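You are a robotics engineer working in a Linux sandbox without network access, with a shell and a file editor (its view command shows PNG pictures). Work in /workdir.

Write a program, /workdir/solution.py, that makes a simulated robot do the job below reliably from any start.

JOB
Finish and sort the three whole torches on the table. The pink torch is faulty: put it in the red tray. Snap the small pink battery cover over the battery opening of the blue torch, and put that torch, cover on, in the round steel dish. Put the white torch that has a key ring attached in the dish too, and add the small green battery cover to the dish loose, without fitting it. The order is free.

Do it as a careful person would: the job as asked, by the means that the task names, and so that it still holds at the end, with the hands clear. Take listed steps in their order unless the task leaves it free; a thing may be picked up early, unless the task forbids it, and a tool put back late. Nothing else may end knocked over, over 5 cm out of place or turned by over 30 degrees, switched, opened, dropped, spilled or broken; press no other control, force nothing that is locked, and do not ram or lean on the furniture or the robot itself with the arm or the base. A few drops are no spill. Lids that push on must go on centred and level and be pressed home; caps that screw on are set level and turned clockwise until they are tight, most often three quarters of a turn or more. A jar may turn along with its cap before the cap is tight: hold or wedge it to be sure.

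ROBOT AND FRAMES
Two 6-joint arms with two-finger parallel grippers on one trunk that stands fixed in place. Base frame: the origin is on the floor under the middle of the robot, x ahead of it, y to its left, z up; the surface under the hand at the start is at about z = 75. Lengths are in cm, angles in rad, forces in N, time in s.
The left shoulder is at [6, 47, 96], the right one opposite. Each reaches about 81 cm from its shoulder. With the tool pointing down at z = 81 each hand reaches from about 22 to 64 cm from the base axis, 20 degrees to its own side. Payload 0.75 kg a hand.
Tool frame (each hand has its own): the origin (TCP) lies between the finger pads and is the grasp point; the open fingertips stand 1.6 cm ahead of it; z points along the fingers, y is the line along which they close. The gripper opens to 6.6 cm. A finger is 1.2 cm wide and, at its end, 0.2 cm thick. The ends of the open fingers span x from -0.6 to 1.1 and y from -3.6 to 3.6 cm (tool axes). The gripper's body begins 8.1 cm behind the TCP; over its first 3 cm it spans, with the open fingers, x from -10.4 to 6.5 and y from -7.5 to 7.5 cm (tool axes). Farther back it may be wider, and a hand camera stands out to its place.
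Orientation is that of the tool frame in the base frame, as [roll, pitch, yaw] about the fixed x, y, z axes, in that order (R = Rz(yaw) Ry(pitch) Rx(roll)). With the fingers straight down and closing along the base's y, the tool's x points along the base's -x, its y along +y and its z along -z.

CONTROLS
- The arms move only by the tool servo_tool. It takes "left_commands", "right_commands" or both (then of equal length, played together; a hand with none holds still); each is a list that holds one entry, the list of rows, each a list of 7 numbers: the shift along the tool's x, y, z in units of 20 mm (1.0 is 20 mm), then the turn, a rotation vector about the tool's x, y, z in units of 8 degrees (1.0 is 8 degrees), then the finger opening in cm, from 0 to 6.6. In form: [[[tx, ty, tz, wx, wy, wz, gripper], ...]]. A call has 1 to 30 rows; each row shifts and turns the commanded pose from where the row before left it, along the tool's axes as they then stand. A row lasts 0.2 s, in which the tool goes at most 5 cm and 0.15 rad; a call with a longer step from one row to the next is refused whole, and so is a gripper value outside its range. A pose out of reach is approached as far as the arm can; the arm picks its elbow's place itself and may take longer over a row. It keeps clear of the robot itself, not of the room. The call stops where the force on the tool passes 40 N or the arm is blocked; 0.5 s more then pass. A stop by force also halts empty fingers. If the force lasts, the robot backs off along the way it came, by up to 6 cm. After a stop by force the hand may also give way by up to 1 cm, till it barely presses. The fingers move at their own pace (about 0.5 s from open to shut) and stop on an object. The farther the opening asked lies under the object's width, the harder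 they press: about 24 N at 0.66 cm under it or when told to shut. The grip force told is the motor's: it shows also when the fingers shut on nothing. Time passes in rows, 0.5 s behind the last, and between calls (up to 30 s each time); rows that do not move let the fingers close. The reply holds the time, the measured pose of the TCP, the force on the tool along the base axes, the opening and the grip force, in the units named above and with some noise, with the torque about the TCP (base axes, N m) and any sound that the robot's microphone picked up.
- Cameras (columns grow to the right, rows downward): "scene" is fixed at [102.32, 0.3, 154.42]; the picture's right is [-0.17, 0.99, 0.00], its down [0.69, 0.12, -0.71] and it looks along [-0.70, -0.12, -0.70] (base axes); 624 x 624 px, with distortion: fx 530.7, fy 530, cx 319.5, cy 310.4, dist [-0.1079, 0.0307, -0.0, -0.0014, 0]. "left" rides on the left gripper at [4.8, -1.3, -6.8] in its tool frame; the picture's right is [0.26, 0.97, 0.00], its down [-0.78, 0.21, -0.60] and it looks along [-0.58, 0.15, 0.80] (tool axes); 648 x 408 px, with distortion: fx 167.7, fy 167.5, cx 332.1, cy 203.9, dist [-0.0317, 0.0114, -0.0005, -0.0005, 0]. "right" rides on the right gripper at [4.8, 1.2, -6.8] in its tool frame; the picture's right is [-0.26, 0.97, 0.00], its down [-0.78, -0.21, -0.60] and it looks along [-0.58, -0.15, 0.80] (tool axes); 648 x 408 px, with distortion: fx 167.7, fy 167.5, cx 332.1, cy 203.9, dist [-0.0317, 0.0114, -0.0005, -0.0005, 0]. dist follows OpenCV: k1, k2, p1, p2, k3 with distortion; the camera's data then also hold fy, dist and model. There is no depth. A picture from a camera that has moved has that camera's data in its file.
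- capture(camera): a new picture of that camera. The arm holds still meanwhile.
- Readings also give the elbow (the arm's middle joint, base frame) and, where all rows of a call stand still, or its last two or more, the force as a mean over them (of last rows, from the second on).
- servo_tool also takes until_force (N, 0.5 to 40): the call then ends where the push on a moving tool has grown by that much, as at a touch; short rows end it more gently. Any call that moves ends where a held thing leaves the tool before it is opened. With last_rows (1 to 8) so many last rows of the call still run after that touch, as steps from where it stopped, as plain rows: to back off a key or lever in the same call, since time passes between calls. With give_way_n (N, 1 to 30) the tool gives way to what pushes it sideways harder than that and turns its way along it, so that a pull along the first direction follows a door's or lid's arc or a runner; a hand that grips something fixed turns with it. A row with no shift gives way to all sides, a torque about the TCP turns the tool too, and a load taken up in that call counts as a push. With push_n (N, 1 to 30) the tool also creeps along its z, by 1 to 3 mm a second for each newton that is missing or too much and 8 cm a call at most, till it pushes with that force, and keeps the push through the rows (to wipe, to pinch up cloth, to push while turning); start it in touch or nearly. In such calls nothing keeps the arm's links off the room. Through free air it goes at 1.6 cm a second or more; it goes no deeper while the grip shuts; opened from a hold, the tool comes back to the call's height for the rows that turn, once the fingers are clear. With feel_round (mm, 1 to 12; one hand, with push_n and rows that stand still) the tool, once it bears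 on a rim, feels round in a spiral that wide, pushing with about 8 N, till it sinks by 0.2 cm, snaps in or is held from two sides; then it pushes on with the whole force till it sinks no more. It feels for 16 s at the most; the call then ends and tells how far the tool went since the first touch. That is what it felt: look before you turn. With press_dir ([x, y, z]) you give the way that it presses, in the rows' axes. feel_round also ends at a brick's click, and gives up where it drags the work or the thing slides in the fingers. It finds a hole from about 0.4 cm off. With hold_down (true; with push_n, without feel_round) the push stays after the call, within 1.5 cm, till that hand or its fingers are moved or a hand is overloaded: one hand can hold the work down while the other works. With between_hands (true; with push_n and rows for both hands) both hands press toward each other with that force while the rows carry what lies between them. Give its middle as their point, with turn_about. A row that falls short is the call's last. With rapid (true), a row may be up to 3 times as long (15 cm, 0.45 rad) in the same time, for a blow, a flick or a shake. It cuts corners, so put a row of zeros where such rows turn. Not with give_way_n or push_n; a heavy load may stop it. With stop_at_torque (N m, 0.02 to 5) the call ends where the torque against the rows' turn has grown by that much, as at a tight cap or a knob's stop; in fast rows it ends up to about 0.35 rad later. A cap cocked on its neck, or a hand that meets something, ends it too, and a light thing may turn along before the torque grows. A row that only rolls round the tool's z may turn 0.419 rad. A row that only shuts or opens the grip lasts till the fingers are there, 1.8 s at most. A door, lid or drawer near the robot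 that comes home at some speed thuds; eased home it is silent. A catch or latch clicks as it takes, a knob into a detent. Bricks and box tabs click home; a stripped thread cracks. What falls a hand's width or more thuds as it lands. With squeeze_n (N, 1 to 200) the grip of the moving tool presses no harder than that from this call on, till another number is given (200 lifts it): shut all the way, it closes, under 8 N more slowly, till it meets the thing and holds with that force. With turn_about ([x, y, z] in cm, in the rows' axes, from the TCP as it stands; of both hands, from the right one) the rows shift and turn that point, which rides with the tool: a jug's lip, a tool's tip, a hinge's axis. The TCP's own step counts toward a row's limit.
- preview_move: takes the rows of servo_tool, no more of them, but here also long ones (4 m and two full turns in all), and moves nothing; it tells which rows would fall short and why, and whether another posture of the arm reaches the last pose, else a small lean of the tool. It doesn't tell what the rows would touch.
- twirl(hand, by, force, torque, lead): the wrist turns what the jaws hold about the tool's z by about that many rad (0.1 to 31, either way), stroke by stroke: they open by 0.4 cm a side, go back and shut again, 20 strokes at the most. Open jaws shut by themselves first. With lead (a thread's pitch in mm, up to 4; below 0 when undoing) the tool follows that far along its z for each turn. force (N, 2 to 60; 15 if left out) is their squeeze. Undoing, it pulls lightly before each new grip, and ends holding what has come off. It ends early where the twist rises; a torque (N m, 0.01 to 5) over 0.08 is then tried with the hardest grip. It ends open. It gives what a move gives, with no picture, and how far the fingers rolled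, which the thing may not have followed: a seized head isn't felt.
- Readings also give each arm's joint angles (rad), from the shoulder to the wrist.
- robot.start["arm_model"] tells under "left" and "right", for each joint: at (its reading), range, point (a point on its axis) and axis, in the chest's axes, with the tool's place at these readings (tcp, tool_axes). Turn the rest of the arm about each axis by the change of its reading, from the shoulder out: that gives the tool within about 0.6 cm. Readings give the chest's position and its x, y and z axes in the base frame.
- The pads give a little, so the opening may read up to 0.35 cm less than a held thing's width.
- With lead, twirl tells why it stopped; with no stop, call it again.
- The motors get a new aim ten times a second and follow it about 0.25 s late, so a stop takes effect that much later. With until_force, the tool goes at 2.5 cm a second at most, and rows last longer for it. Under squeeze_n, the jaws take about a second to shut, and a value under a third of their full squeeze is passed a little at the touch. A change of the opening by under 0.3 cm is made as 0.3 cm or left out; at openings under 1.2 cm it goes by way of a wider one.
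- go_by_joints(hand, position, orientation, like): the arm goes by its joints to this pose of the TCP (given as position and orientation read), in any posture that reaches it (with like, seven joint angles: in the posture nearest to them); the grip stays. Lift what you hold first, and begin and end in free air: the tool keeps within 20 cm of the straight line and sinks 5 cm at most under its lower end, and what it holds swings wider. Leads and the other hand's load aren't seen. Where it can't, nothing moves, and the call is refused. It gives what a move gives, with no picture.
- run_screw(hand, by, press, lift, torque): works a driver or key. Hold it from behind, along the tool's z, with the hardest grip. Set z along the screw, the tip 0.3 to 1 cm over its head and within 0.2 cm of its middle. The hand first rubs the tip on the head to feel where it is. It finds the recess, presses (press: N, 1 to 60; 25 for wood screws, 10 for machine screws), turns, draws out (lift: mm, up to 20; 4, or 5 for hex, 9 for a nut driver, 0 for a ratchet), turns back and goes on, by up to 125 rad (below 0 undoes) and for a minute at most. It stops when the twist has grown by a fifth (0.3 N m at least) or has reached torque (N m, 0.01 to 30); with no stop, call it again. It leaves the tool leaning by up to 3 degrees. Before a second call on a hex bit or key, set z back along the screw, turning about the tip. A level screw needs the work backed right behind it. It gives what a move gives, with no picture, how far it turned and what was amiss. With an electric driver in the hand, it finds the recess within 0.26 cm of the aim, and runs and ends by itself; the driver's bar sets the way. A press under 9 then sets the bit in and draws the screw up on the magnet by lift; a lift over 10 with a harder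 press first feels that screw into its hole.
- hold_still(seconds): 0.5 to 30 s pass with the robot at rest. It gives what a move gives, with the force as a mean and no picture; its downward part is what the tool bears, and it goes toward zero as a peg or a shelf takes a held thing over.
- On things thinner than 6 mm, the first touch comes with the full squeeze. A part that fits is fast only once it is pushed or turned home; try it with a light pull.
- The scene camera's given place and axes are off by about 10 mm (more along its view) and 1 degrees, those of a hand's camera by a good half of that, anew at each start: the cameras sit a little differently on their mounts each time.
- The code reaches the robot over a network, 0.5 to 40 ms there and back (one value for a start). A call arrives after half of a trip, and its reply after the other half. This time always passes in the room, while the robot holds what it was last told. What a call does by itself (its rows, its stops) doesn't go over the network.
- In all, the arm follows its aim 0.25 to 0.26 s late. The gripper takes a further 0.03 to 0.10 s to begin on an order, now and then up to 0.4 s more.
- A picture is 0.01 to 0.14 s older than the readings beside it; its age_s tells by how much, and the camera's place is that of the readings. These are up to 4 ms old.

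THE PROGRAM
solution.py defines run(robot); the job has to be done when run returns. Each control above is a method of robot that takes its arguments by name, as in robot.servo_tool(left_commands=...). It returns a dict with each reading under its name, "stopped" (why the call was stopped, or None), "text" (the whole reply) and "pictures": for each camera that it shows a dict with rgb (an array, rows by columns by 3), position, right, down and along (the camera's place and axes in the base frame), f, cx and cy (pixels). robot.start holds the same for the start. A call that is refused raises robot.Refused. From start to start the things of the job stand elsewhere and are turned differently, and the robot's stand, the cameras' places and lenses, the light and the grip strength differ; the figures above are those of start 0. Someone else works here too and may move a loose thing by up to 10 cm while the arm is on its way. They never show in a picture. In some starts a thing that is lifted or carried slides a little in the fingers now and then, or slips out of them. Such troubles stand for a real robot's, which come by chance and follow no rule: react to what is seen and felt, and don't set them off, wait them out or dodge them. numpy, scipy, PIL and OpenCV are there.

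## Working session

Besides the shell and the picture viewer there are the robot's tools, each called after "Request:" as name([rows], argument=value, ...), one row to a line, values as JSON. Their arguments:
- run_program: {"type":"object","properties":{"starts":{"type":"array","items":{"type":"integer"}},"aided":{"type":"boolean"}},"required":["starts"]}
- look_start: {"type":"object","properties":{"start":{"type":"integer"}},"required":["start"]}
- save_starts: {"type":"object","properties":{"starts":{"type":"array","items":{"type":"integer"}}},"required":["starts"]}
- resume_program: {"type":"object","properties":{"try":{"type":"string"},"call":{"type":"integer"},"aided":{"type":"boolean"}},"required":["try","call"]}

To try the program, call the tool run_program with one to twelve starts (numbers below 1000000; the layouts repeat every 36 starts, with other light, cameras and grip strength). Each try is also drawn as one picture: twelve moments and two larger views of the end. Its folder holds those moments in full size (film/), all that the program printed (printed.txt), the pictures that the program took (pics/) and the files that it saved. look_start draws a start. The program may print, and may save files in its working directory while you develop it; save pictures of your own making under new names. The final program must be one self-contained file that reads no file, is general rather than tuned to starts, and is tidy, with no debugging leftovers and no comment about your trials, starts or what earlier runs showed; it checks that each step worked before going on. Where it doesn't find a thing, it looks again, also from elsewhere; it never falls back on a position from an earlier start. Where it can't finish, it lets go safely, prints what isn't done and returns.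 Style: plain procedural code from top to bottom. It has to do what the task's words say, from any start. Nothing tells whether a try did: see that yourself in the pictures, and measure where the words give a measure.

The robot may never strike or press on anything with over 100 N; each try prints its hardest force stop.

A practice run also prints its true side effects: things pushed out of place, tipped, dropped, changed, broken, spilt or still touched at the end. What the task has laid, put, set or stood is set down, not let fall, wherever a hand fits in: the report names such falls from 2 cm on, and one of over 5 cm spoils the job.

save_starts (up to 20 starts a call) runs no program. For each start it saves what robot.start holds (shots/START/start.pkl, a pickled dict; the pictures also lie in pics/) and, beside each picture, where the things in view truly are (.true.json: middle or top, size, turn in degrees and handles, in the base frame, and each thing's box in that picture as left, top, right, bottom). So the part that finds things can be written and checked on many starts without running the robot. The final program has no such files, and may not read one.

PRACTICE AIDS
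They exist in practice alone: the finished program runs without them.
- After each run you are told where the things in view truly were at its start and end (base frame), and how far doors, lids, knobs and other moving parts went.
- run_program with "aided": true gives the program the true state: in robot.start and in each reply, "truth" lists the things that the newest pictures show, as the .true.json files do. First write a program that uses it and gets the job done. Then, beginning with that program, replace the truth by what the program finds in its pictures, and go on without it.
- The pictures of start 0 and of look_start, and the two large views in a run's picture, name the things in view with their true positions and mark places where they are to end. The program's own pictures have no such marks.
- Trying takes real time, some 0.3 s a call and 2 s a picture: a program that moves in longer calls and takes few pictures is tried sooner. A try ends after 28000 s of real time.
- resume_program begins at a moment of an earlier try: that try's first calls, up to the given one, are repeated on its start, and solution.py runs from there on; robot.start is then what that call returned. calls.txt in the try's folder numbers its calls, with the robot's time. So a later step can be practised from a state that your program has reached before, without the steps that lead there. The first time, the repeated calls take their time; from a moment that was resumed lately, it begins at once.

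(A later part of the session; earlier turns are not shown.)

```bash
cd /workdir; cat dev/plan.py dev/find.py dev/see.py; cat tmp/t.sh tmp/s.sh tmp/b.sh
```

```text
# ---------------------------------------------------------------- planning grips and places
# A grip style is (bearing, pitch, roll, place): the way from the thing's +x in which the hand's camera lies, the
# lean of the fingers toward the thing's +x and toward its +y (all in degrees), and the x at which they take it.

BY_THE_HEAD = [(bearing, pitch, side * roll, place + 0.005 * abs(pitch))       # clear of the torch's button
               for bearing, place in ((0, 2.4), (180, 2.2)) for pitch in (0, 15, -15, 30, -30)
               for side, roll in [(1, 0), *product((1, -1), (8, 15, 21, 26, 30, 34, 38, 42))]]
BY_THE_EDGES = [*product((0, 180), (0, 12, -12, 24, -24), [0], [-0.2])]
FROM_TAIL = [(0, 40, 0, -1.1)]                   # leaves the battery opening free for the other hand
FROM_SQUARE_END = [(180, -24, 0, -0.2)]          # faces that grip
UPENDING = [*product([0], (24, 32, 40), [0], [-1.1])]      # grips in which a torch can be stood on its lens
OVERTURNING = [(180, -40, 0, 0.6), (0, 40, 0, -0.6)]       # grips in which a cover can be stood on end
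HOVER = 9.0                                      # how far back the hand looks before it takes a thing
CARRY = 4.7                                      # height of a carried thing's lowest point
FLOOR = 0.4                                      # height of the vessels' floors
OUT_OF_REACH = 100.0                             # the cost of a pose that can't be had
MIDDLE = np.array([32.0, -2.0])                  # both arms reach here with ease
TRUNK_EDGE = np.array([17.5, 83.3])              # x and z of the upper front edge of the robot's trunk
COLUMN = 11.0                                    # radius of the column under a shoulder
GUARDED = [(x * (1 + 0.25 * back), y * (4.9 + 0.17 * back), -back)     # what the robot keeps free round the fingers
           for back, x, y in product((1, 3, 5, 7), (-1, 1), (-1, 1))]


def hand_points(opening):
    """Points on the fingers and on the gripper's body, in the tool frame."""
    fingers = [(x, side * (opening / 2 + y), TIP - back) for back in np.arange(0, 9.7, 0.6) for side in (-1, 1)
               for x in np.linspace(-0.5 - min(0.35 * back, 2), 0.5 + 0.17 * back, 3)
               for y in (0, min(0.2 + 0.45 * back, 3))]
    rail = [(x, y, -8.1) for x in (-4, -2, 0, 2.5) for y in np.linspace(-7.5, 7.5, 11)]
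    housing = [(x, y, -8.1) for x in np.linspace(-10.4, 6.5, 13) for y in np.linspace(-3, 3, 5)]
    housing += [(-10.4, y, z) for z in (-9.5, -11) for y in np.linspace(-3, 3, 5)]
    return np.array(fingers + rail + housing)


def rest_of(thing, pose):
    """The way of resting that comes nearest to a pose; for a torch on its lens, standing."""
    if thing["flat"]:
        return HOLLOW_UP if is_hollow_up(pose) else DOME_UP
    return STANDING if is_on_lens(pose) else max(thing["rests"], key=lambda rest: rest[2, :3] @ pose[2, :3])


def make_grip(thing, pose, style):
    """The tool's pose in the thing's frame for a grip style, with the thing's width and the opening to come with."""
    rest = rest_of(thing, pose)
    bearing, pitch, roll = np.radians(style[:3])
    facing = turn([roll, 0, 0]) @ hand(np.zeros(3), bearing + np.pi, [pitch, 0])[:3, :3]
    tool = frame(carry(rest, [style[3], 0, 0.12]), facing)
    skin = carry(inv(tool) @ rest, thing["shape"]["skin"])
    width = np.ptp(skin[np.abs(skin[:, 0]) < 0.8, 1])
    opening = width + 1.4 - abs(roll)
    tool = backed(tool, 0.7)
    lowest = carry(tool, [(x, y * (opening / 2 + 0.2), TIP) for x in (-0.5, 0.5) for y in (-1, 1)])[:, 2].min()
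    tool = backed(tool, max((0 if thing["flat"] else 0.25 - 0.4 * abs(roll)) - lowest, 0) / -tool[2, 2])
    return {"tool": inv(rest) @ tool, "width": width, "opening": opening, "rest": rest, "style": style,
            "cost": 1.5 * pitch ** 2 + 10 * roll ** 2}


def is_within(thing, vessel):
    return thing["pose"] is not None and vessel["pose"] is not None and distance(thing["pose"], vessel["pose"]) < 5


def obstacles(world, besides, target=None):
    """A search tree over the known things and the hands that hold one, besides one thing.
    A vessel counts as filled to its rim unless it is the target or has that thing in it."""
    clouds = [np.zeros((1, 3))]
    for thing in world["things"].values():
        if thing["pose"] is not None and thing is not besides:
            clouds.append(carry(thing["pose"], thing["shape"]["skin"]))
            if "mouth" in thing["shape"] and thing is not target and not is_within(besides, thing):
                clouds.append(carry(thing["pose"], thing["shape"]["mouth"]))
    for arm in world["arms"]:
        if arm["load"] and arm["load"]["thing"] is not besides:
            clouds.append(carry(tool_pose(arm), hand_points(arm["opening"])))
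    return cKDTree(np.vstack(clouds))


def crowding(tree, points, margin):
    """The cost of points that come within a margin of the obstacles; the closest one counts most."""
    closeness = np.maximum(1 - tree.query(points, distance_upper_bound=margin)[0] / margin, 0)
    return float((closeness ** 2).sum() + 12 * closeness.max() ** 3)


def pose_cost(arm, pose, points, tree):
    """How awkward a tool pose is: far out, crowded, near the robot's own body, or with the gripper's body over
    the table's outskirts."""
    body = carry(pose, points)
    guarded = np.vstack([body, carry(pose, GUARDED)])
    off_robot = min(np.linalg.norm(np.maximum(guarded[:, ::2] - TRUNK_EDGE, 0), axis=1).min(),
                    np.linalg.norm(guarded[:, :2] - shoulder(arm), axis=1).min() - COLUMN)
    if stretch(arm, pose) > 0.985 or off_robot < 0.9 or body[points[:, 2] < -2, 2].min() < TABLE + 0.8:
        return OUT_OF_REACH
    outlying = np.linalg.norm(carry(pose, [-10, 0, -8])[:2] - MIDDLE) - np.linalg.norm(pose[:2, 3] - MIDDLE)
    return ((max(stretch(arm, pose) - 0.89, 0) / 0.06) ** 2 + max(2.7 - off_robot, 0) ** 2
            + 0.02 * (outlying + 16) + crowding(tree, body, 1.0))


def cheapest(options):
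    """Of (cost, pairs of an arm and a tool pose, anything) the cheapest whose poses the joints can take, or None."""
    for option in sorted((option for option in options if option[0] < OUT_OF_REACH), key=lambda option: option[0]):
        if all(joints_for(arm, pose) is not None for arm, pose in option[1]):
            return option
    return None


def approach(arm, tool, points, tree):
    """The cost of taking a thing with the tool at a pose, and the poses that the arm needs for it."""
    cost = 0
    for back in (0, HOVER / 2, HOVER):
        cost = max(cost, pose_cost(arm, backed(tool, back), points, tree)) if cost < OUT_OF_REACH else cost
    return cost, [(arm, tool), (arm, backed(tool, HOVER)), (arm, raised(tool, CARRY))]


def best_grip(arm, thing, styles, tree):
    """The cost of the best of these styles for taking a thing, and that grip. A fumble counts against a style."""
    options = []
    for style in styles:
        grip = make_grip(thing, thing["pose"], style)
        cost, needs = approach(arm, thing["pose"] @ grip["tool"], hand_points(grip["opening"]), tree)
        options.append((cost + grip["cost"] + 2.5 * thing["fumbles"].count((arm["side"], style)), needs, grip))
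    best = cheapest(options)
    return (best[0], best[2]) if best else (OUT_OF_REACH, None)


def lowest_point(load, tool):
    return carry(tool @ load["pose"], load["thing"]["shape"]["skin"])[:, 2].min()


def table_places(world, thing, rest, yaws=ALL_ROUND[::2], next_step=lambda pose, tree: (0, [])):
    """Options for a thing's pose on free spots in front of the robot; next_step tells the cost of what is to
    follow there, and the tool poses that it needs."""
    tree, places = obstacles(world, thing), []
    for spot in level_grid((28, -20), (7, 17), 2.0, TABLE).reshape(-1, 3):
        room = tree.query(spot + [0, 0, 2])[0]
        for yaw in yaws if room > 0.5 * thing["length"] + 1.2 else ():
            pose = on_table(*spot[:2], yaw) @ rest
            cost, needs = next_step(pose, tree)
            places.append((cost + 0.04 * np.linalg.norm(spot[:2] - MIDDLE) + 0.2 * max(7 - room, 0), needs, pose))
    return [place for place in places if place[0] < OUT_OF_REACH]


def places_to_take(world, thing, rest, arm, style):
    """Options for a thing's pose at which an arm can then take it in a style, even if it turns a little."""
    grip = make_grip(thing, rest, style)
    points = hand_points(grip["opening"] + 1)

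    def taking(pose, tree):
        costs, needs = zip(*(approach(arm, nudged(pose, [0, 0, 0, 0, 0, swing]) @ grip["tool"], points, tree)
                             for swing in (0, -0.4, 0.4)))
        return max(costs), sum(needs, [])

    return table_places(world, thing, rest, ALL_ROUND, taking)


def place_on_table(world, arm, places):
    """The one of these places at which the arm best sets its load down, or None."""
    load = arm["load"]
    tree, points, options = obstacles(world, load["thing"]), hand_points(arm["opening"] + 2), []
    for cost, needs, pose in places:
        tool = pose @ inv(load["pose"])
        own_cost, own_needs = approach(arm, tool, points, tree)
        turning = np.linalg.norm(gap(tool_pose(arm), tool)[3:])
        options.append((cost + own_cost + 0.1 * turning, own_needs + needs, pose))
    best = cheapest(options)
    return best[2] if best else None


def place_in_vessel(world, arm, vessel, aside):
    """The tool pose for setting the load down in a vessel, pointing away from the arm and `aside` (cm) of the
    middle, or None where the arm doesn't reach it."""
    load = arm["load"]
    tree, points, options = obstacles(world, load["thing"], vessel), hand_points(arm["opening"] + 0.6), []
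    middle = vessel["pose"][:2, 3]
    outward = middle - shoulder(arm)
    outward /= np.linalg.norm(outward)
    across = np.array([-outward[1], outward[0]])
    yaw, lean = yaw_and_lean(load["rest"] @ load["tool"])
    for swing in ALL_ROUND:
        for kept, extra in ((1, 0), (0.65, 0), (0.3, 0), (0.3, 0.15), (0.3, 0.3), (0, 0), (0, 0.45)):
            tool = hand(np.zeros(3), yaw + swing, kept * turn([0, 0, swing])[:2, :2] @ lean + extra * outward)
            pose = tool @ load["pose"]
            height = TABLE + FLOOR + 0.2 - lowest_point(load, tool)
            fall = height + pose[2, 3] - TABLE - FLOOR - load["thing"]["level"]
            turning = abs(wrapped(yaw + swing - yaw_and_lean(tool_pose(arm))[0]))
            astray = 3 * (pose[:2, 0] @ across) ** 2 + 0.15 * turning + 1.5 * max(fall - 0.4, 0) ** 2
            for step in ((0, 0), (0.8, 0), (-0.8, 0), (0, 0.6), (0, -0.6)) if astray < 6 else ():
                spot = middle + step[0] * outward + (aside + step[1]) * across
                tool = frame([*(spot - pose[:2, 3]), height], tool[:3, :3])
                cost = pose_cost(arm, tool, points, tree) + astray + 0.3 * np.linalg.norm(step)
                cost += 0.3 * crowding(tree, carry(tool @ load["pose"], load["thing"]["shape"]["skin"]), 0.5)
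                options.append((cost, [(arm, tool), (arm, raised(tool, CARRY))], tool))
    best = cheapest(options)
    return best[2] if best else None


# ---------------------------------------------------------------- finding things

def silhouette(shape, pose, eye, level, cell, half):
    """How a shape looks from the eye, drawn on a level in a grid of that cell size round the shape's origin."""
    image = np.zeros((2 * half + 1,) * 2, np.uint8)
    for shade, points in shape["parts"]:
        outward = carry(pose, points) - eye
        flat = (eye + outward * ((level - eye[2]) / outward[:, 2:]))[:, :2] - pose[:2, 3]
        hull = cv2.convexHull(np.int32((flat[:, ::-1] / cell + half) * 16))
        cv2.fillConvexPoly(image, hull, int(255 * shade), cv2.LINE_8, 4)
    return image.astype(np.float32) / 255


def match_silhouettes(view, thing, middle, reach):
    """How well the thing's colour and silhouette match within reach (cm) of a place.
    Returns a grid of places, and the scores by way of resting, yaw and place."""
    masks, colour, cell = colour_masks(view), thing["colour"], thing["cell"]
    level, half = TABLE + thing["level"], int(0.5 * thing["length"] / cell) + 10
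    count = np.int32(np.multiply(reach, [1, 1]) / cell) + half
    grid = level_grid(np.array(middle[:2]) - count * cell, 2 * count + 1, cell, level)
    pixels = project(view, grid)
    seen = np.float32(inside(view, pixels))
    own = sample(masks[colour], pixels) * seen
    image = own if colour in ("white", "pale", "red") else own + sample(masks["burnt"], pixels) * seen
    spot = (int(thing["length"] / 2 / cell),) * 2
    tinted = cv2.blur(own, spot) > 0.12 * cv2.blur(image, spot)
    disc = cv2.getStructuringElement(cv2.MORPH_ELLIPSE, (9, 9))
    scores = []
    for rest in thing["rests"]:
        for yaw in thing["yaws"]:
            pose = on_table(*middle[:2], yaw) @ rest
            drawn = silhouette(thing["shape"], pose, view["pose"][:3, 3], level, cell, half)
            near = cv2.dilate(np.float32(drawn > 0), disc)
            near /= near.sum()
            drawn -= (drawn * near).sum()
            mean, square, product = (cv2.filter2D(source, -1, kernel) for source, kernel in
                                     ((image, near), (image ** 2, near), (image, drawn * near)))
            spread = np.sqrt((np.maximum(square - mean ** 2, 0) + 0.01) * (drawn ** 2 * near).sum())
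            scores.append((tinted * product / spread)[half:-half, half:-half])
    grid = grid[half:-half, half:-half, :2]
    return grid, np.reshape(scores, (len(thing["rests"]), len(thing["yaws"]), *grid.shape[:2]))


def identify(view, thing, place):
    """The merit (0 to 1) and the pose of the thing near a place, either end first and resting in any of its ways.
    Which side of a lying torch is up shows by the dark slot in its flank."""
    grid, scores = match_silhouettes(view, thing, place, 1.5)
    yaws, found = thing["yaws"], []
    best_yaw = yaws[scores.max((0, 2, 3)).argmax()]
    for rest, by_yaw in zip(thing["rests"], scores):
        for end in (0, np.pi):
            options = by_yaw * (np.cos(yaws - best_yaw - end) > 0.8)[:, None, None]
            k, i, j = np.unravel_index(options.argmax(), options.shape)
            if options[k, i, j] > max(scores.max() - 0.15, 0):
                pose, share = refit(view, thing, on_table(*grid[i, j], yaws[k]) @ rest)
                found.append(((options[k, i, j] + share) / 2, pose))
    merit, pose = max(found, key=lambda pair: pair[0], default=(0, None))
    if merit and is_lying(pose):
        side, red = np.sign(pose[2, 1]), view["rgb"][..., 0].astype(np.float32)
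        if darkness(view, red, pose, [-1.1, 0.8 * side, -0.55], [-1.1, 0.8 * side, 0.7]) < 0:
            pose = refit(view, thing, on_table(*pose[:2, 3], heading(pose)) @ LYING[int(side > 0)])[0]
    return merit, pose


def darkness(view, image, pose, here, there):
    """By what share one spot of a torch is darker than another."""
    spots = np.array([here, there])[:, None] + np.outer(np.linspace(-0.4, 0.4, 7), [1, 0, 0])
    first, second = sample(image, project(view, carry(pose, spots))).mean(1)
    return 1 - first / (second + 1)


def hollowness(view, pose):
    """By what share a cover is darker inside than along both its edges, as it is when it lies hollow side up."""
    grid = carry(on_table(*pose[:2, 3], heading(pose)), level_grid((-0.8, -0.8), (32, 33), 0.05, 0.35))
    profile = sample(view["rgb"][..., 1].astype(np.float32) + 1, project(view, grid)).mean(0)
    edges = np.minimum(np.maximum.accumulate(profile), np.maximum.accumulate(profile[::-1])[::-1])
    return (1 - profile / edges)[8:-8].max()


def has_changed(before, view, thing):
    """Whether two pictures of the scene camera differ where a thing is, in a patch of a third of a cover or more."""
    grid = level_grid((-6, -6), (61, 61), 0.2, 0)
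    near = np.linalg.norm(grid, axis=-1) < min(0.5 * thing["length"], 5.7)
    pixels = project(view, grid + [*thing["pose"][:2, 3], TABLE + thing["level"]])
    first, second = (sample(cv2.blur(picture["rgb"].astype(np.float32), (3, 3)), pixels) for picture in (before, view))
    trace("  changed", thing["name"], round((np.abs(first - second).max(-1) > 25)[near].sum() * 0.2 ** 2, 1))
    return (np.abs(first - second).max(-1) > 25)[near].sum() * 0.2 ** 2 > 1.4


def refit(view, thing, pose):
    """A thing's pose on the table brought onto its outline, and the share of the outline that was found."""
    size = view["lens"][0, 0] / np.linalg.norm(view["pose"][:3, 3] - pose[:3, 3])
    tilt = 0.002 if thing.get("flat") else 0.02
    return fit_pose(thing["shape"], pose, view, thing["image"], [1, 1, 1.5 * tilt, tilt, tilt, 0.3],
                    (max(0.5 * size, 3), 3, 2, 2))


def stands_there(view, vessel):
    """Whether a picture shows enough of a vessel's rim where the vessel is believed to be."""
    pose, share = refit(view, vessel, vessel["pose"])
    trace("  stands", vessel["name"], round(share, 2), gap(vessel["pose"], pose)[:2])
    return share > vessel["rim share"] and distance(pose, vessel["pose"]) < 0.7


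def search(view, thing, middle, reach):
    """The likeliest poses of the thing within reach of a place, with their merits, best first."""
    grid, scores = match_silhouettes(view, thing, middle, reach)
    best, found = scores.max((0, 1)), []
    least = max(best.max() - 0.25, 0.45)
    while best.max() > least and len(found) < 4:
        place = grid[np.unravel_index(best.argmax(), best.shape)]
        best[np.linalg.norm(grid - place, axis=-1) < 0.7 * thing["length"]] = 0
        found.append(identify(view, thing, place))
    return sorted((pair for pair in found if pair[0] > 0.55), key=lambda pair: -pair[0])


# ---------------------------------------------------------------- looking with a hand

def snap_view(arm):
    """A picture from the hand's camera, posed as the arm believes."""
    view = make_view(arm["robot"].capture(camera=arm["side"])["pictures"][arm["side"]])
    arm["read"] = view["given"] @ inv(arm["given mount"])
    solved = solve_joints(arm["chain"], arm["read"], arm["joints"])
    arm["joints"] = arm["joints"] if solved is None else solved
    view["given"], view["pose"] = arm["read"] @ arm["mount"], tool_pose(arm) @ arm["mount"]
    return view


def look(world, arm):
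    """A picture located on the table's print, which also tells where the tool truly is."""
    view = snap_view(arm)
    believed = view["pose"]
    nearest = sorted(world["map"][1:], key=lambda other: np.linalg.norm(other["pose"][:2, 3] - believed[:2, 3]))[:1]
    fits = [(25, believed)]
    for reach in (1.5, 4.5):
        view["pose"] = believed
        fits.append((locate(view, world["map"][:1] + nearest, reach), view["pose"]))
        if fits[-1][0] > 90:
            break
    view["pose"] = max(fits, key=lambda fit: fit[0])[1]
    view["located"] = [fit[0] for fit in fits[1:]]  # trace
    arm["drift"] = gap(arm["read"], view["pose"] @ inv(arm["mount"]))
    return view


def scene_view(world):
    view = make_view(world["robot"].capture(camera="scene")["pictures"]["scene"])
    return dict(view, pose=world["map"][0]["pose"], fixed=True)


def park(arm):
    """Takes a hand up and aside, where it hides nothing from the scene camera."""
    place = hand([28, 36 if arm["side"] == "left" else -38, 100], 0)
    if np.linalg.norm(gap(tool_pose(arm), place)[:3]) > 4:
        now = tool_pose(arm)
        clear = raised(now, max(TABLE + 14 - now[2, 3], 0.1))
        if not move(arm, clear, place):
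            move(arm, place)


def calibrate(arm):
    """Finds the camera's place on the gripper from the fingers, held up against the wall."""
    side = 1 if arm["side"] == "left" else -1
    fits = []
    for lean in ([0.85, -0.52 * side], [1.05, -0.3 * side], [0.7, -0.8 * side]):
        move(arm, hand([48, 20 * side, 103], -0.55 * side, lean))
        shots = []
        for opening in (2.5, WIDE):
            set_grip(arm, opening)
            shots.append((snap_view(arm), arm["opening"]))
        fits.append(fit_mount(shots, arm["given mount"]))
        trace("calibrate", arm["side"], round(fits[-1][1], 2))
        if fits[-1][1] > 0.6:
            break
    arm["mount"] = max(fits, key=lambda fit: fit[1])[0]


def survey(world):
    """Calibrates both hands, and ties pictures from them and from the scene camera into one map."""
    scene = make_view(world["robot"].start["pictures"]["scene"])
    views = [scene]
    for arm, side in zip(world["arms"], (1, -1)):
        move(arm, hand([30, 24 * side, 102], 0))
    for arm, side in zip(world["arms"], (1, -1)):
        calibrate(arm)
        for x, y, z in ((46, 16, 95), (32, 8, 92), (32, 30, 95)):
            move(arm, hand([x, y * side, z], -0.5 * side))
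            view = snap_view(arm)
            if locate(view, [scene], 6) >= 30:
                views.append(view)
        park(arm)
    adjust(views, [(2.0, 0.015)] + [(0.4, 0.08)] * (len(views) - 1))
    world["map"] = views
#!/bin/bash
# compact trace: t.sh RUN [from [to]]
awk -v a=${2:-0} -v b=${3:-9999} '$1>=a && $1<=b || $1!~/^[0-9]/' runs/$1/trace.txt | grep -v -E '^[0-9]+ +(T \[|down|near True \[[0-9, ]*\] (0.[6-9]|1)|load \[[0-9, ]*\] (0.[6-9]|1)|changed |stands|calibrate| ?at |press|cover (0.[5-9]|1.0)|sight [a-z]+( [a-z]+)?$)' | sed 's/(the readings.*//; s/; the commanded.*//' | cut -c1-${W:-130}
#!/bin/bash
# very compact trace
for r in "$@"; do echo "== $r"; grep -h -E "^[0-9]+ (pick| shut|lost|draw |set down|put in|SORTED|!!|confirm [a-z]+ [a-z]+ 0(\.[0-5][0-9]?)? )|Trace|Error" runs/$r/trace.txt | sed 's/stopped in row [0-9]* //; s/; the commanded.*//; s/(the readings.*//' | awk '/pick/{if(q)print q; q=$1" "$3" "$4"-"$5" "$6$7$8$9;next} / shut/{q=q" shut "$3;next} /set down/{q=q" SET";next} /put in/{q=q" PUT";next} /SORTED/{print q" => "$5" "$6; q="";next} {$1=$1; q=q" ["$0"]"} END{print q}' | cut -c1-${W:-230}; done
#!/bin/bash
cd /workdir; for r in runs/$1_*; do echo -n "${r#runs/} "; grep -c "snap" $r/trace.txt | tr '\n' ' '; cat $r/printed.txt | tr '\n' ' '; grep -h -E "!!|lost|draw |SORTED.*False|Error|real time|window -|other side" $r/trace.txt | grep -v snap | sed 's/stopped in row [0-9]* //; s/; the commanded.*//; s/real time.*//; s/<.*//; s/(.* hand): the held thing left the tool/drop/' | cut -c1-70 | tr '\n' '|'; echo; done
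```

```bash
cd /workdir; W=170 tmp/t.sh 076_start88 150 280 | cut -c1-170 | head -120
```

```text
162 confirm blue torch 0.99 [298] <[40.06 -4.18 78.16] [ -7.  90. 172.]>
162 pick right blue torch (0, 40, 0, -1.1) 2.36
172  shut 2.17 2.36 [-0.15  0.   -0.08  0.   -0.3   0.  ]
173  window 0.49160826
185 confirm pink cover 0.94 [140] <[35.19  9.97 75.  ] [-0. -0. 90.]>
185 pick left pink cover (180, -24, 0, -0.2) 1.27
191  hollow 0.0
194  shut 1.14 1.27 [-0.01  0.   -0.11 -0.   -0.1   0.  ]
195 !! stopped in row 9 (left hand): the held thing left the tool
195 lost pink cover 0.0
200   sight pink cover 0.94 <[38.47  6.97 75.  ] [ -0.   0. -30.]>
200 set down blue torch <[32.   -2.   78.15] [60. 90.  0.]>
213   sight blue torch 0.85 <[31.87 -2.02 78.15] [156.  89. -89.]> 0.57 [51.02 43.55]
213   sight pink cover 0.93 <[38.47  6.97 75.  ] [ -0.   0. -30.]>
213 SORTED blue torch False False
213 reach pink cover 0.4 0.4
216 confirm pink cover 0.94 [204] <[38.63  6.88 75.  ] [ -0.   0. 150.]>
216 pick left pink cover (180, 0, 0, -0.2) 1.27
222  hollow 0.0
223 reach pink cover 0.7 0.4
223 reach blue torch 100.0 100.0
226   sight blue torch 0.85 <[31.87 -2.02 78.15] [155.  89. -90.]> 0.57 [51.01 43.54]
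226 reach blue torch 100.0 100.0
227   sight blue torch 0.86 <[31.87 -2.02 78.15] [153.  89. -92.]> 0.56 [51.01 43.52]
227 reach blue torch 100.0 100.0
228   sight blue torch 0.86 <[31.87 -2.02 78.15] [154.  89. -91.]> 0.55 [51.03 43.54]
228 reach blue torch 100.0 100.0
229   sight blue torch 0.85 <[31.87 -2.02 78.15] [155.  89. -90.]> 0.57 [51.02 43.56]
229 reach blue torch 100.0 100.0
230   sight blue torch 0.86 <[31.87 -2.02 78.15] [155.  89. -90.]> 0.59 [51.07 43.58]
230 reach blue torch 100.0 100.0
231   sight blue torch 0.86 <[31.87 -2.02 78.15] [156.  89. -89.]> 0.56 [51.02 43.52]
231 SORTED blue torch False False
231 reach pink cover 0.4 0.4
234 confirm pink cover 0.95 [207] <[38.63  6.87 75.  ] [ -0.   0. 151.]>
234 pick left pink cover (180, 0, 0, -0.2) 1.27
240  hollow 0.0
241 reach pink cover 0.7 0.4
241 reach blue torch 100.0 100.0
244   sight blue torch 0.85 <[31.87 -2.02 78.15] [154.  89. -91.]>
244 reach blue torch 100.0 100.0
245   sight blue torch 0.86 <[31.87 -2.02 78.15] [154.  89. -91.]> 0.57 [51.04 43.58]
245 reach blue torch 100.0 100.0
246   sight blue torch 0.86 <[31.87 -2.02 78.15] [154.  89. -91.]> 0.57 [51.01 43.55]
246 reach blue torch 100.0 100.0
247   sight blue torch 0.85 <[31.87 -2.03 78.15] [156.  89. -89.]> 0.56 [51.02 43.54]
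247 reach blue torch 100.0 100.0
248   sight blue torch 0.86 <[31.87 -2.02 78.15] [157.  89. -88.]> 0.55 [51.05 43.58]
248 reach blue torch 100.0 100.0
249   sight blue torch 0.85 <[31.87 -2.02 78.15] [155.  89. -90.]> 0.57 [51.02 43.53]
249 SORTED blue torch False False
249 reach pink cover 0.4 0.4
252 confirm pink cover 0.95 [206] <[38.63  6.87 75.  ] [ -0.   0. 150.]>
252 pick left pink cover (180, 0, 0, -0.2) 1.27
258  hollow 0.0
259 reach pink cover 0.7 0.4
259 reach blue torch 100.0 100.0
262   sight blue torch 0.86 <[31.86 -2.02 78.15] [153.  89. -93.]> 0.57 [51.02 43.54]
262 reach blue torch 100.0 100.0
263   sight blue torch 0.86 <[31.87 -2.02 78.15] [157.  89. -88.]> 0.56 [51.04 43.55]
263 reach blue torch 100.0 100.0
264   sight blue torch 0.85 <[31.87 -2.02 78.15] [154.  89. -92.]> 0.57 [51.02 43.56]
264 reach blue torch 100.0 100.0
265   sight blue torch 0.86 <[31.87 -2.02 78.15] [155.  89. -90.]>
265 reach blue torch 100.0 100.0
266   sight blue torch 0.85 <[31.86 -2.02 78.15] [153.  89. -92.]> 0.58 [51.03 43.57]
266 reach blue torch 100.0 100.0
267   sight blue torch 0.86 <[31.87 -2.02 78.15] [155.  89. -90.]>
267 SORTED blue torch False False
267 reach pink cover 0.4 0.4
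270 confirm pink cover 0.94 [205] <[38.63  6.88 75.  ] [ -0.   0. 150.]>
270 pick left pink cover (180, 0, 0, -0.2) 1.27
276  hollow 0.0
277 reach pink cover 0.7 0.4
277 reach blue torch 100.0 100.0
280   sight blue torch 0.86 <[31.87 -2.02 78.15] [153.  89. -92.]>
280 reach blue torch 100.0 100.0
```

```bash
cd /workdir; cat dev/models.py dev/shape.py; cat dev/spy.py
```

```text
# ---------------------------------------------------------------- the things

# Cross-sections (x, half width, bottom, top) in cm. A torch's x runs from its tail to its lens and its z
# through the battery opening; a cover's x runs from its round end, with the screw hole, to its square end.
TORCH_SECTIONS = [(-3.15, 0.1, -0.18, 0.19), (-3.0, 0.5, -0.66, 0.83), (-2.6, 0.84, -1.16, 1.33),
                  (-2.0, 1.07, -1.44, 1.64), (-1.2, 1.18, -1.52, 1.76), (-0.4, 1.17, -1.54, 1.74),
                  (0.3, 1.06, -1.35, 1.5), (0.8, 1.03, -1.0, 1.21), (1.3, 1.145, -1.0, 1.27),
                  (2.2, 1.3, -1.11, 1.37), (3.15, 1.3, -1.3, 1.44)]
COVER_SECTIONS = [(-1.8, 0.03, 0.01, 0.07), (-1.7, 0.33, -0.03, 0.2), (-1.4, 0.52, -0.04, 0.25),
                  (-0.8, 0.62, -0.1, 0.36), (0.0, 0.635, -0.1, 0.38), (1.0, 0.615, -0.08, 0.35),
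                  (1.65, 0.57, -0.04, 0.29), (1.8, 0.35, -0.04, 0.23)]
OPENING = [(-1.777, 0.414, 1.53), (-0.169, 0.414, 1.53), (-0.169, -0.414, 1.53), (-1.777, -0.414, 1.53)]
TORCH = make_shape(TORCH_SECTIONS, 2.25)
OPEN_TORCH = make_shape(TORCH_SECTIONS, 2.25, OPENING)
COVER = make_shape(COVER_SECTIONS, 2.6)
COVER_TOP = 0.38
SEAT = frame([-1.02, 0, 1.6])                                   # the fitted cover in the torch's frame
UPSIDE_DOWN = frame([0, 0, 0.2], turn([np.pi, 0, 0]))           # a torch rolled over in its own frame


def on_table(x, y, yaw):
    return frame([x, y, TABLE], turn([0, 0, yaw]))


def heading(pose):
    return np.arctan2(pose[1, 0], pose[0, 0])


def is_on_lens(pose):
    return pose[2, 0] < -0.7


def is_lying(pose):
    return abs(pose[2, 1]) > 0.7


def is_hollow_up(pose):
    return pose[2, 2] < 0


# Images in which a thing stands out from what is round it.

def bright_blue(view):
    return view["rgb"][..., 2].astype(np.float32)


def blueness(view):
    red, _, blue = view["rgb"].astype(np.float32).transpose(2, 0, 1)
    return blue + 1.5 * np.maximum(blue - red, 0)


def pinkness(view):
    return view["rgb"].astype(np.float32) @ np.float32([1.5, -3, 1.5])


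def redness(view):
    return view["rgb"].astype(np.float32) @ np.float32([1, -1, 0])


def circle(radius, z):
    return [(radius * np.cos(angle), radius * np.sin(angle), z) for angle in np.arange(36) * np.pi / 18]


def oblong(length, width, z):
    return [(x * length / 2, y * width / 2, z) for x, y in ((1, 1), (-1, 1), (-1, -1), (1, -1))]


DISH = make_vessel(circle(5.95, 3.3), circle(4.55, 0.1), 0.4)
TRAY = make_vessel(oblong(11.7, 13.7, 3.4), oblong(10, 12, 0), 1.0)

# Ways of resting on the table.
STANDING = frame([0, 0, 1.5], turn([0, np.radians(7), 0]))      # a torch on its narrow side, opening up
LYING = [frame([0, 0, 1.2], turn([roll, 0, 0])) for roll in (1.7, -1.7)]
ON_LENS = frame([0, 0, 3.15], turn([0, np.pi / 2, 0]))
DOME_UP, HOLLOW_UP = np.eye(4), frame([0, 0, 0.53], turn([np.pi, 0, 0]))
TIPPING = [frame([0, 0, 2.0], turn([0, pitch, 0]) @ HOLLOW_UP[:3, :3]) for pitch in (-1.8, 1.8)]     # past upright
ALL_ROUND = np.radians(np.arange(0, 360, 15))


def make_things():
    """What is known of each thing beforehand: "level" is the height at which its colour is looked for, on a grid
    of that "cell" size, and "merit" the least score of a sighting. Its pose is None until it has been seen."""
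    torch = {"shape": TORCH, "rests": [STANDING, *LYING], "yaws": ALL_ROUND, "length": 6.3, "level": 1.4, "cell": 0.22,
             "image": bright_blue, "flat": False, "merit": 0.65, "squeeze": 200}
    cover = {"shape": COVER, "rests": [DOME_UP], "yaws": ALL_ROUND, "length": 3.6, "level": 0.2, "cell": 0.16,
             "image": bright_blue, "flat": True, "merit": 0.68, "squeeze": 5}
    vessel = {"rests": [np.eye(4)], "level": 3.3, "cell": 0.3, "merit": 0.6}
    things = {"dish": {**vessel, "shape": DISH, "colour": "pale", "yaws": ALL_ROUND[:1], "length": 13,
                       "image": bright_blue, "rim share": 0.3},
              "tray": {**vessel, "shape": TRAY, "colour": "red", "yaws": ALL_ROUND[:12], "length": 17,
                       "image": redness, "rim share": 0.55},
              "pink torch": dict(torch, colour="pink"), "white torch": dict(torch, colour="white", merit=0.72),
              "blue torch": dict(torch, colour="blue", shape=OPEN_TORCH, image=blueness,
                                 rests=[STANDING, *LYING, ON_LENS]),
              "pink cover": dict(cover, colour="pink"), "green cover": dict(cover, colour="green")}
    return {name: dict(thing, name=name, pose=None, origin=None, vessel=None, misses=[], fumbles=[])
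            for name, thing in things.items()}


# ---------------------------------------------------------------- shapes and their outlines in a picture

def make_shape(sections, squareness, window=()):
    """A body given by its cross-sections (x, half width, bottom, top), and the corners of a dark window in it."""
    sections = np.array(sections, float)
    arc = np.r_[0, np.cumsum(np.linalg.norm(np.diff(sections, axis=0), axis=1))]
    x, half, bottom, top = PchipInterpolator(arc, sections)(np.linspace(0, arc[-1], 48)).T[:, :, None]
    around = np.arange(-1, 34) * np.pi / 16
    cos, sin = (np.sign(c) * np.abs(c) ** (2 / squareness) for c in (np.cos(around), np.sin(around)))
    points = np.stack([x + 0 * cos, half * cos, (top + bottom) / 2 + (top - bottom) / 2 * sin], -1)
    normals = np.cross(np.gradient(points, axis=1), np.gradient(points, axis=0))
    points, normals = points[:, 1:-1], normals[:, 1:-1]
    normals /= np.linalg.norm(normals, axis=-1, keepdims=True) + 1e-12
    ends = np.ones_like(normals[:1]) * [1, 0, 0]
    return {"points": np.vstack([points[:1], points, points[-1:]]), "normals": np.vstack([-ends, normals, ends]),
            "window": along_edges([*window, *window[:1]], 0.07), "skin": points[np.r_[0:47:3, 47], ::2].reshape(-1, 3),
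            "parts": [(1.0, points[np.r_[first:min(first + 6, 47):2, min(first + 6, 47)], ::2].reshape(-1, 3))
                      for first in range(0, 47, 6)]}


def make_vessel(rim, floor, wall_shade):
    """An open vessel given by the corners of its rim and of its floor, anticlockwise from above."""
    rings = np.linspace(floor, rim, 8)
    count = int(np.linalg.norm(rings[-1, 1] - rings[-1, 0]) / 0.4) + 1
    skin = np.linspace(rings, np.roll(rings, 1, axis=1), count, endpoint=False)
    return {"points": np.zeros((0, 0, 3)), "normals": np.zeros((0, 0, 3)), "window": along_edges([*rim, rim[0]], 0.4),
            "skin": skin.reshape(-1, 3), "mouth": np.vstack([skin[:, -1].reshape(-1, 3) * [part, part, 1]
                                                             for part in np.arange(0.1, 1, 0.15)]),
            "parts": [(wall_shade, rings[-1]), (1.0, rings[0])]}


def along_edges(corners, spacing):
    """Points along a chain of straight edges, clear of the corners, each with the edge's direction."""
    found = [np.zeros((0, 6))]
    for first, second in zip(np.array(corners), np.array(corners)[1:]):
        length = np.linalg.norm(second - first)
        parts = np.linspace(0.2, 0.8, int(0.6 * length / spacing) + 2)[:, None]
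        found.append(np.c_[first + parts * (second - first), np.ones_like(parts) * (second - first) / length])
    return np.vstack(found)


def outline(shape, pose, view):
    """The edges of a shape, in its own frame, as the camera sees them: points and directions."""
    eye = carry(inv(pose), view["pose"][:3, 3])
    facing = ((shape["points"] - eye) * shape["normals"]).sum(-1)
    both, found = np.concatenate([shape["points"], shape["normals"]], -1), []
    for here, there in ((np.s_[:-1], np.s_[1:]), (np.s_[:, :-1], np.s_[:, 1:])):
        turning = facing[here] * facing[there] < 0
        part = (facing[here] / (facing[here] - facing[there] + 1e-12))[turning][:, None]
        found.append(both[here][turning] * (1 - part) + both[there][turning] * part)
    found = np.vstack(found)
    along = np.cross(found[:, 3:], found[:, :3] - eye)
    along /= np.linalg.norm(along, axis=1, keepdims=True) + 1e-9
    toward = eye - shape["window"][:, :3]
    in_view = toward[:, 2] > 0.35 * np.linalg.norm(toward, axis=1)
    return np.vstack([np.c_[found[:, :3], along], shape["window"][in_view]])


def edge_pixels(view, pose, edges):
    """Pixels of edge points, and the directions in the picture that lead off the thing."""
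    pixels = project(view, carry(pose, edges[:, :3]))
    along = project(view, carry(pose, edges[:, :3] + 0.02 * edges[:, 3:])) - pixels
    along /= np.linalg.norm(along, axis=1, keepdims=True) + 1e-9
    return pixels, np.c_[-along[:, 1], along[:, 0]]


def fit_pose(shape, pose, view, image_of, slack, reaches=(6, 3, 2, 2)):
    """Moves a shape, within its slack, onto the edges at which image_of(view) falls off.
    Returns the pose and the share of the outline that was found."""
    start, step, slack, image = pose, np.zeros(6), np.array(slack, float), -image_of(view)
    for reach in reaches:
        edges = outline(shape, pose, view)
        pixels, normals = edge_pixels(view, pose, edges)
        offsets, strength = steepest_rise(image, pixels, normals, reach)
        clear = (strength > 7) & inside(view, pixels, 3)
        points, seen, normals = edges[clear, :3], (pixels + normals * offsets[:, None])[clear], normals[clear]

        def misses(step):
            return ((project(view, carry(nudged(start, step), points)) - seen) * normals).sum(1)

        step = least_squares(lambda step: np.r_[robust(misses(step)[:, None], 0.2 * reach) / 2, step / slack],
                             step, x_scale=[1, 1, 1, .3, .3, .3], method="lm").x
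        pose = nudged(start, step)
    return pose, (np.abs(misses(step)) < 0.8).sum() / max(len(edges), 1)


# ---- development only
import pickle, time, os, traceback
np.set_printoptions(suppress=True,linewidth=220,precision=2)
LOG=[]; OUT=open('trace.txt','w'); QUIET=[0]
def fmt(a):
    if isinstance(a,tuple): return ' '.join(map(fmt,a))
    if isinstance(a,np.ndarray) and a.shape==(4,4): return '<%s %s>'%(a[:3,3],np.degrees(Rotation.from_matrix(a[:3,:3]).as_euler('xyz')).round(0))
    if isinstance(a,np.ndarray) and a.shape==(6,): return str(np.r_[a[:3],np.degrees(a[3:]).round(1)])
    return str(a)
def trace(*a): print(len(LOG)-1,*map(fmt,a),file=OUT,flush=True)
def log(tag,r,**extra):
    d={k:v for k,v in r.items() if k not in('pictures',)}
    d['pictures']={c:{k:(cv2.imencode('.png',v)[1] if k=='rgb' else v) for k,v in p.items()} for c,p in r.get('pictures',{}).items()}
    d['tag']=tag; d.update(extra); LOG.append(d)
def unlog(d):
    r={k:v for k,v in d.items() if k not in('tag','args')}
    r['pictures']={c:{k:(cv2.imdecode(v,cv2.IMREAD_COLOR) if k=='rgb' else v) for k,v in p.items()} for c,p in d['pictures'].items()}
    return r
class Spy:
    def __init__(s,robot):
        s.robot=robot; s.start=robot.start; s.Refused=robot.Refused; s.old=[]
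        if robot.start['clock']>0.5 and 'FRESH' not in globals():
            d,n=open('/workdir/dev/replay.txt').read().split(); s.old=pickle.load(open(f'/workdir/runs/{d}/log.pkl','rb'))[:int(n)+1]; s.start=unlog(s.old[0])
        log('start',s.start)
    def __getattr__(s,name):
        def f(**k):
            if len(LOG)<len(s.old):
                d=s.old[len(LOG)]; r=unlog(d)
                if d['tag']!=name or repr(d['args'])!=repr(k): trace('MISMATCH',name,d['tag'])
                if d['tag']!=name: raise RuntimeError('replay')
            else: r=getattr(s.robot,name)(**k)
            log(name,r,args=k)
            ex=[l for l in r['text'].split('\n') if not l.startswith(('left_','right_','chest','clock','left joints','right joints','taken','stops so far'))]
            if ex: trace('!!',' | '.join(ex)[:200])
            if r.get('truth') and name=='capture' and k['camera']!='scene':
                p=np.array(r['pictures'][k['camera']]['position'][:2])
                t=[(t['name'][:3],*t['centre'],t['yaw'],t['tilt']) for t in r['truth'] if t['name'] in('covered torch','torch','battery cover') and np.linalg.norm(p-t['centre'][:2])<11]
                if t: trace('      T',t)
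            return r
        return f
VIEWS={}; WORLD=[]
_look,_survey,_run=look,survey,run
def look(world,arm):
    v=_look(world,arm); VIEWS[len(LOG)-1]=dict(pose=v['pose'],mount=arm['mount'],located=v['located'],load=arm['load'] and arm['load']['pose']); return v
def survey(world):
    _survey(world); WORLD.append(world); trace('map',len(world['map']))
def run(robot):
    t=time.time()
    try: _run(Spy(robot))
    except Done:
        try: after(WORLD[0])
        except Exception: traceback.print_exc(); traceback.print_exc(file=OUT)
    except Exception: traceback.print_exc(); traceback.print_exc(file=OUT)
    trace('real time',round(time.time()-t))
    pickle.dump(LOG,open('log.pkl','wb'))
    pickle.dump(dict(views=VIEWS,map=[{k:w[k] for k in('rgb','lens','dist','pose','given')} for w in WORLD[0]['map']] if WORLD else None),open('views.pkl','wb'))
class Done(Exception): pass
def save(world,name):
    rb=world['robot']; world['robot']=None
    for a in world['arms']: a['robot']=None
    w=dict(world,**{v:{k:world[v][k] for k in('rgb','lens','dist','pose','given','fixed')} for v in('view','first view')},things={k:dict({f:t[f] for f in('pose','misses','origin','fumbles') if f in t},vessel=t['vessel'] and t['vessel']['name']) for k,t in world['things'].items()},arms=[dict(a,load=a['load'] and dict(a['load'],thing=a['load']['thing']['name'])) for a in world['arms']],map=[{k:w[k] for k in('rgb','lens','dist','pose','given')} for w in world['map']])
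    pickle.dump(w,open(name+'.pkl','wb')); world['robot']=rb
    for a in world['arms']: a['robot']=rb
    trace('STATE',name) if not name.startswith('after') else None
def restore(robot,path):
    w=pickle.load(open('/workdir/runs/'+path+'.pkl','rb')); w['robot']=robot; T=make_things()
    for k,t in T.items(): t.update(w['things'][k])
    w['things']=T
    for t in T.values(): t['vessel']=t['vessel'] and T[t['vessel']]
    for a in w['arms']:
        a['robot']=robot
        if a['load']: a['load']['thing']=T[a['load']['thing']]
    WORLD.append(w); return w
SKIP=()
def after(world): pass
import warnings; warnings.filterwarnings("ignore",message="Gimbal")
```

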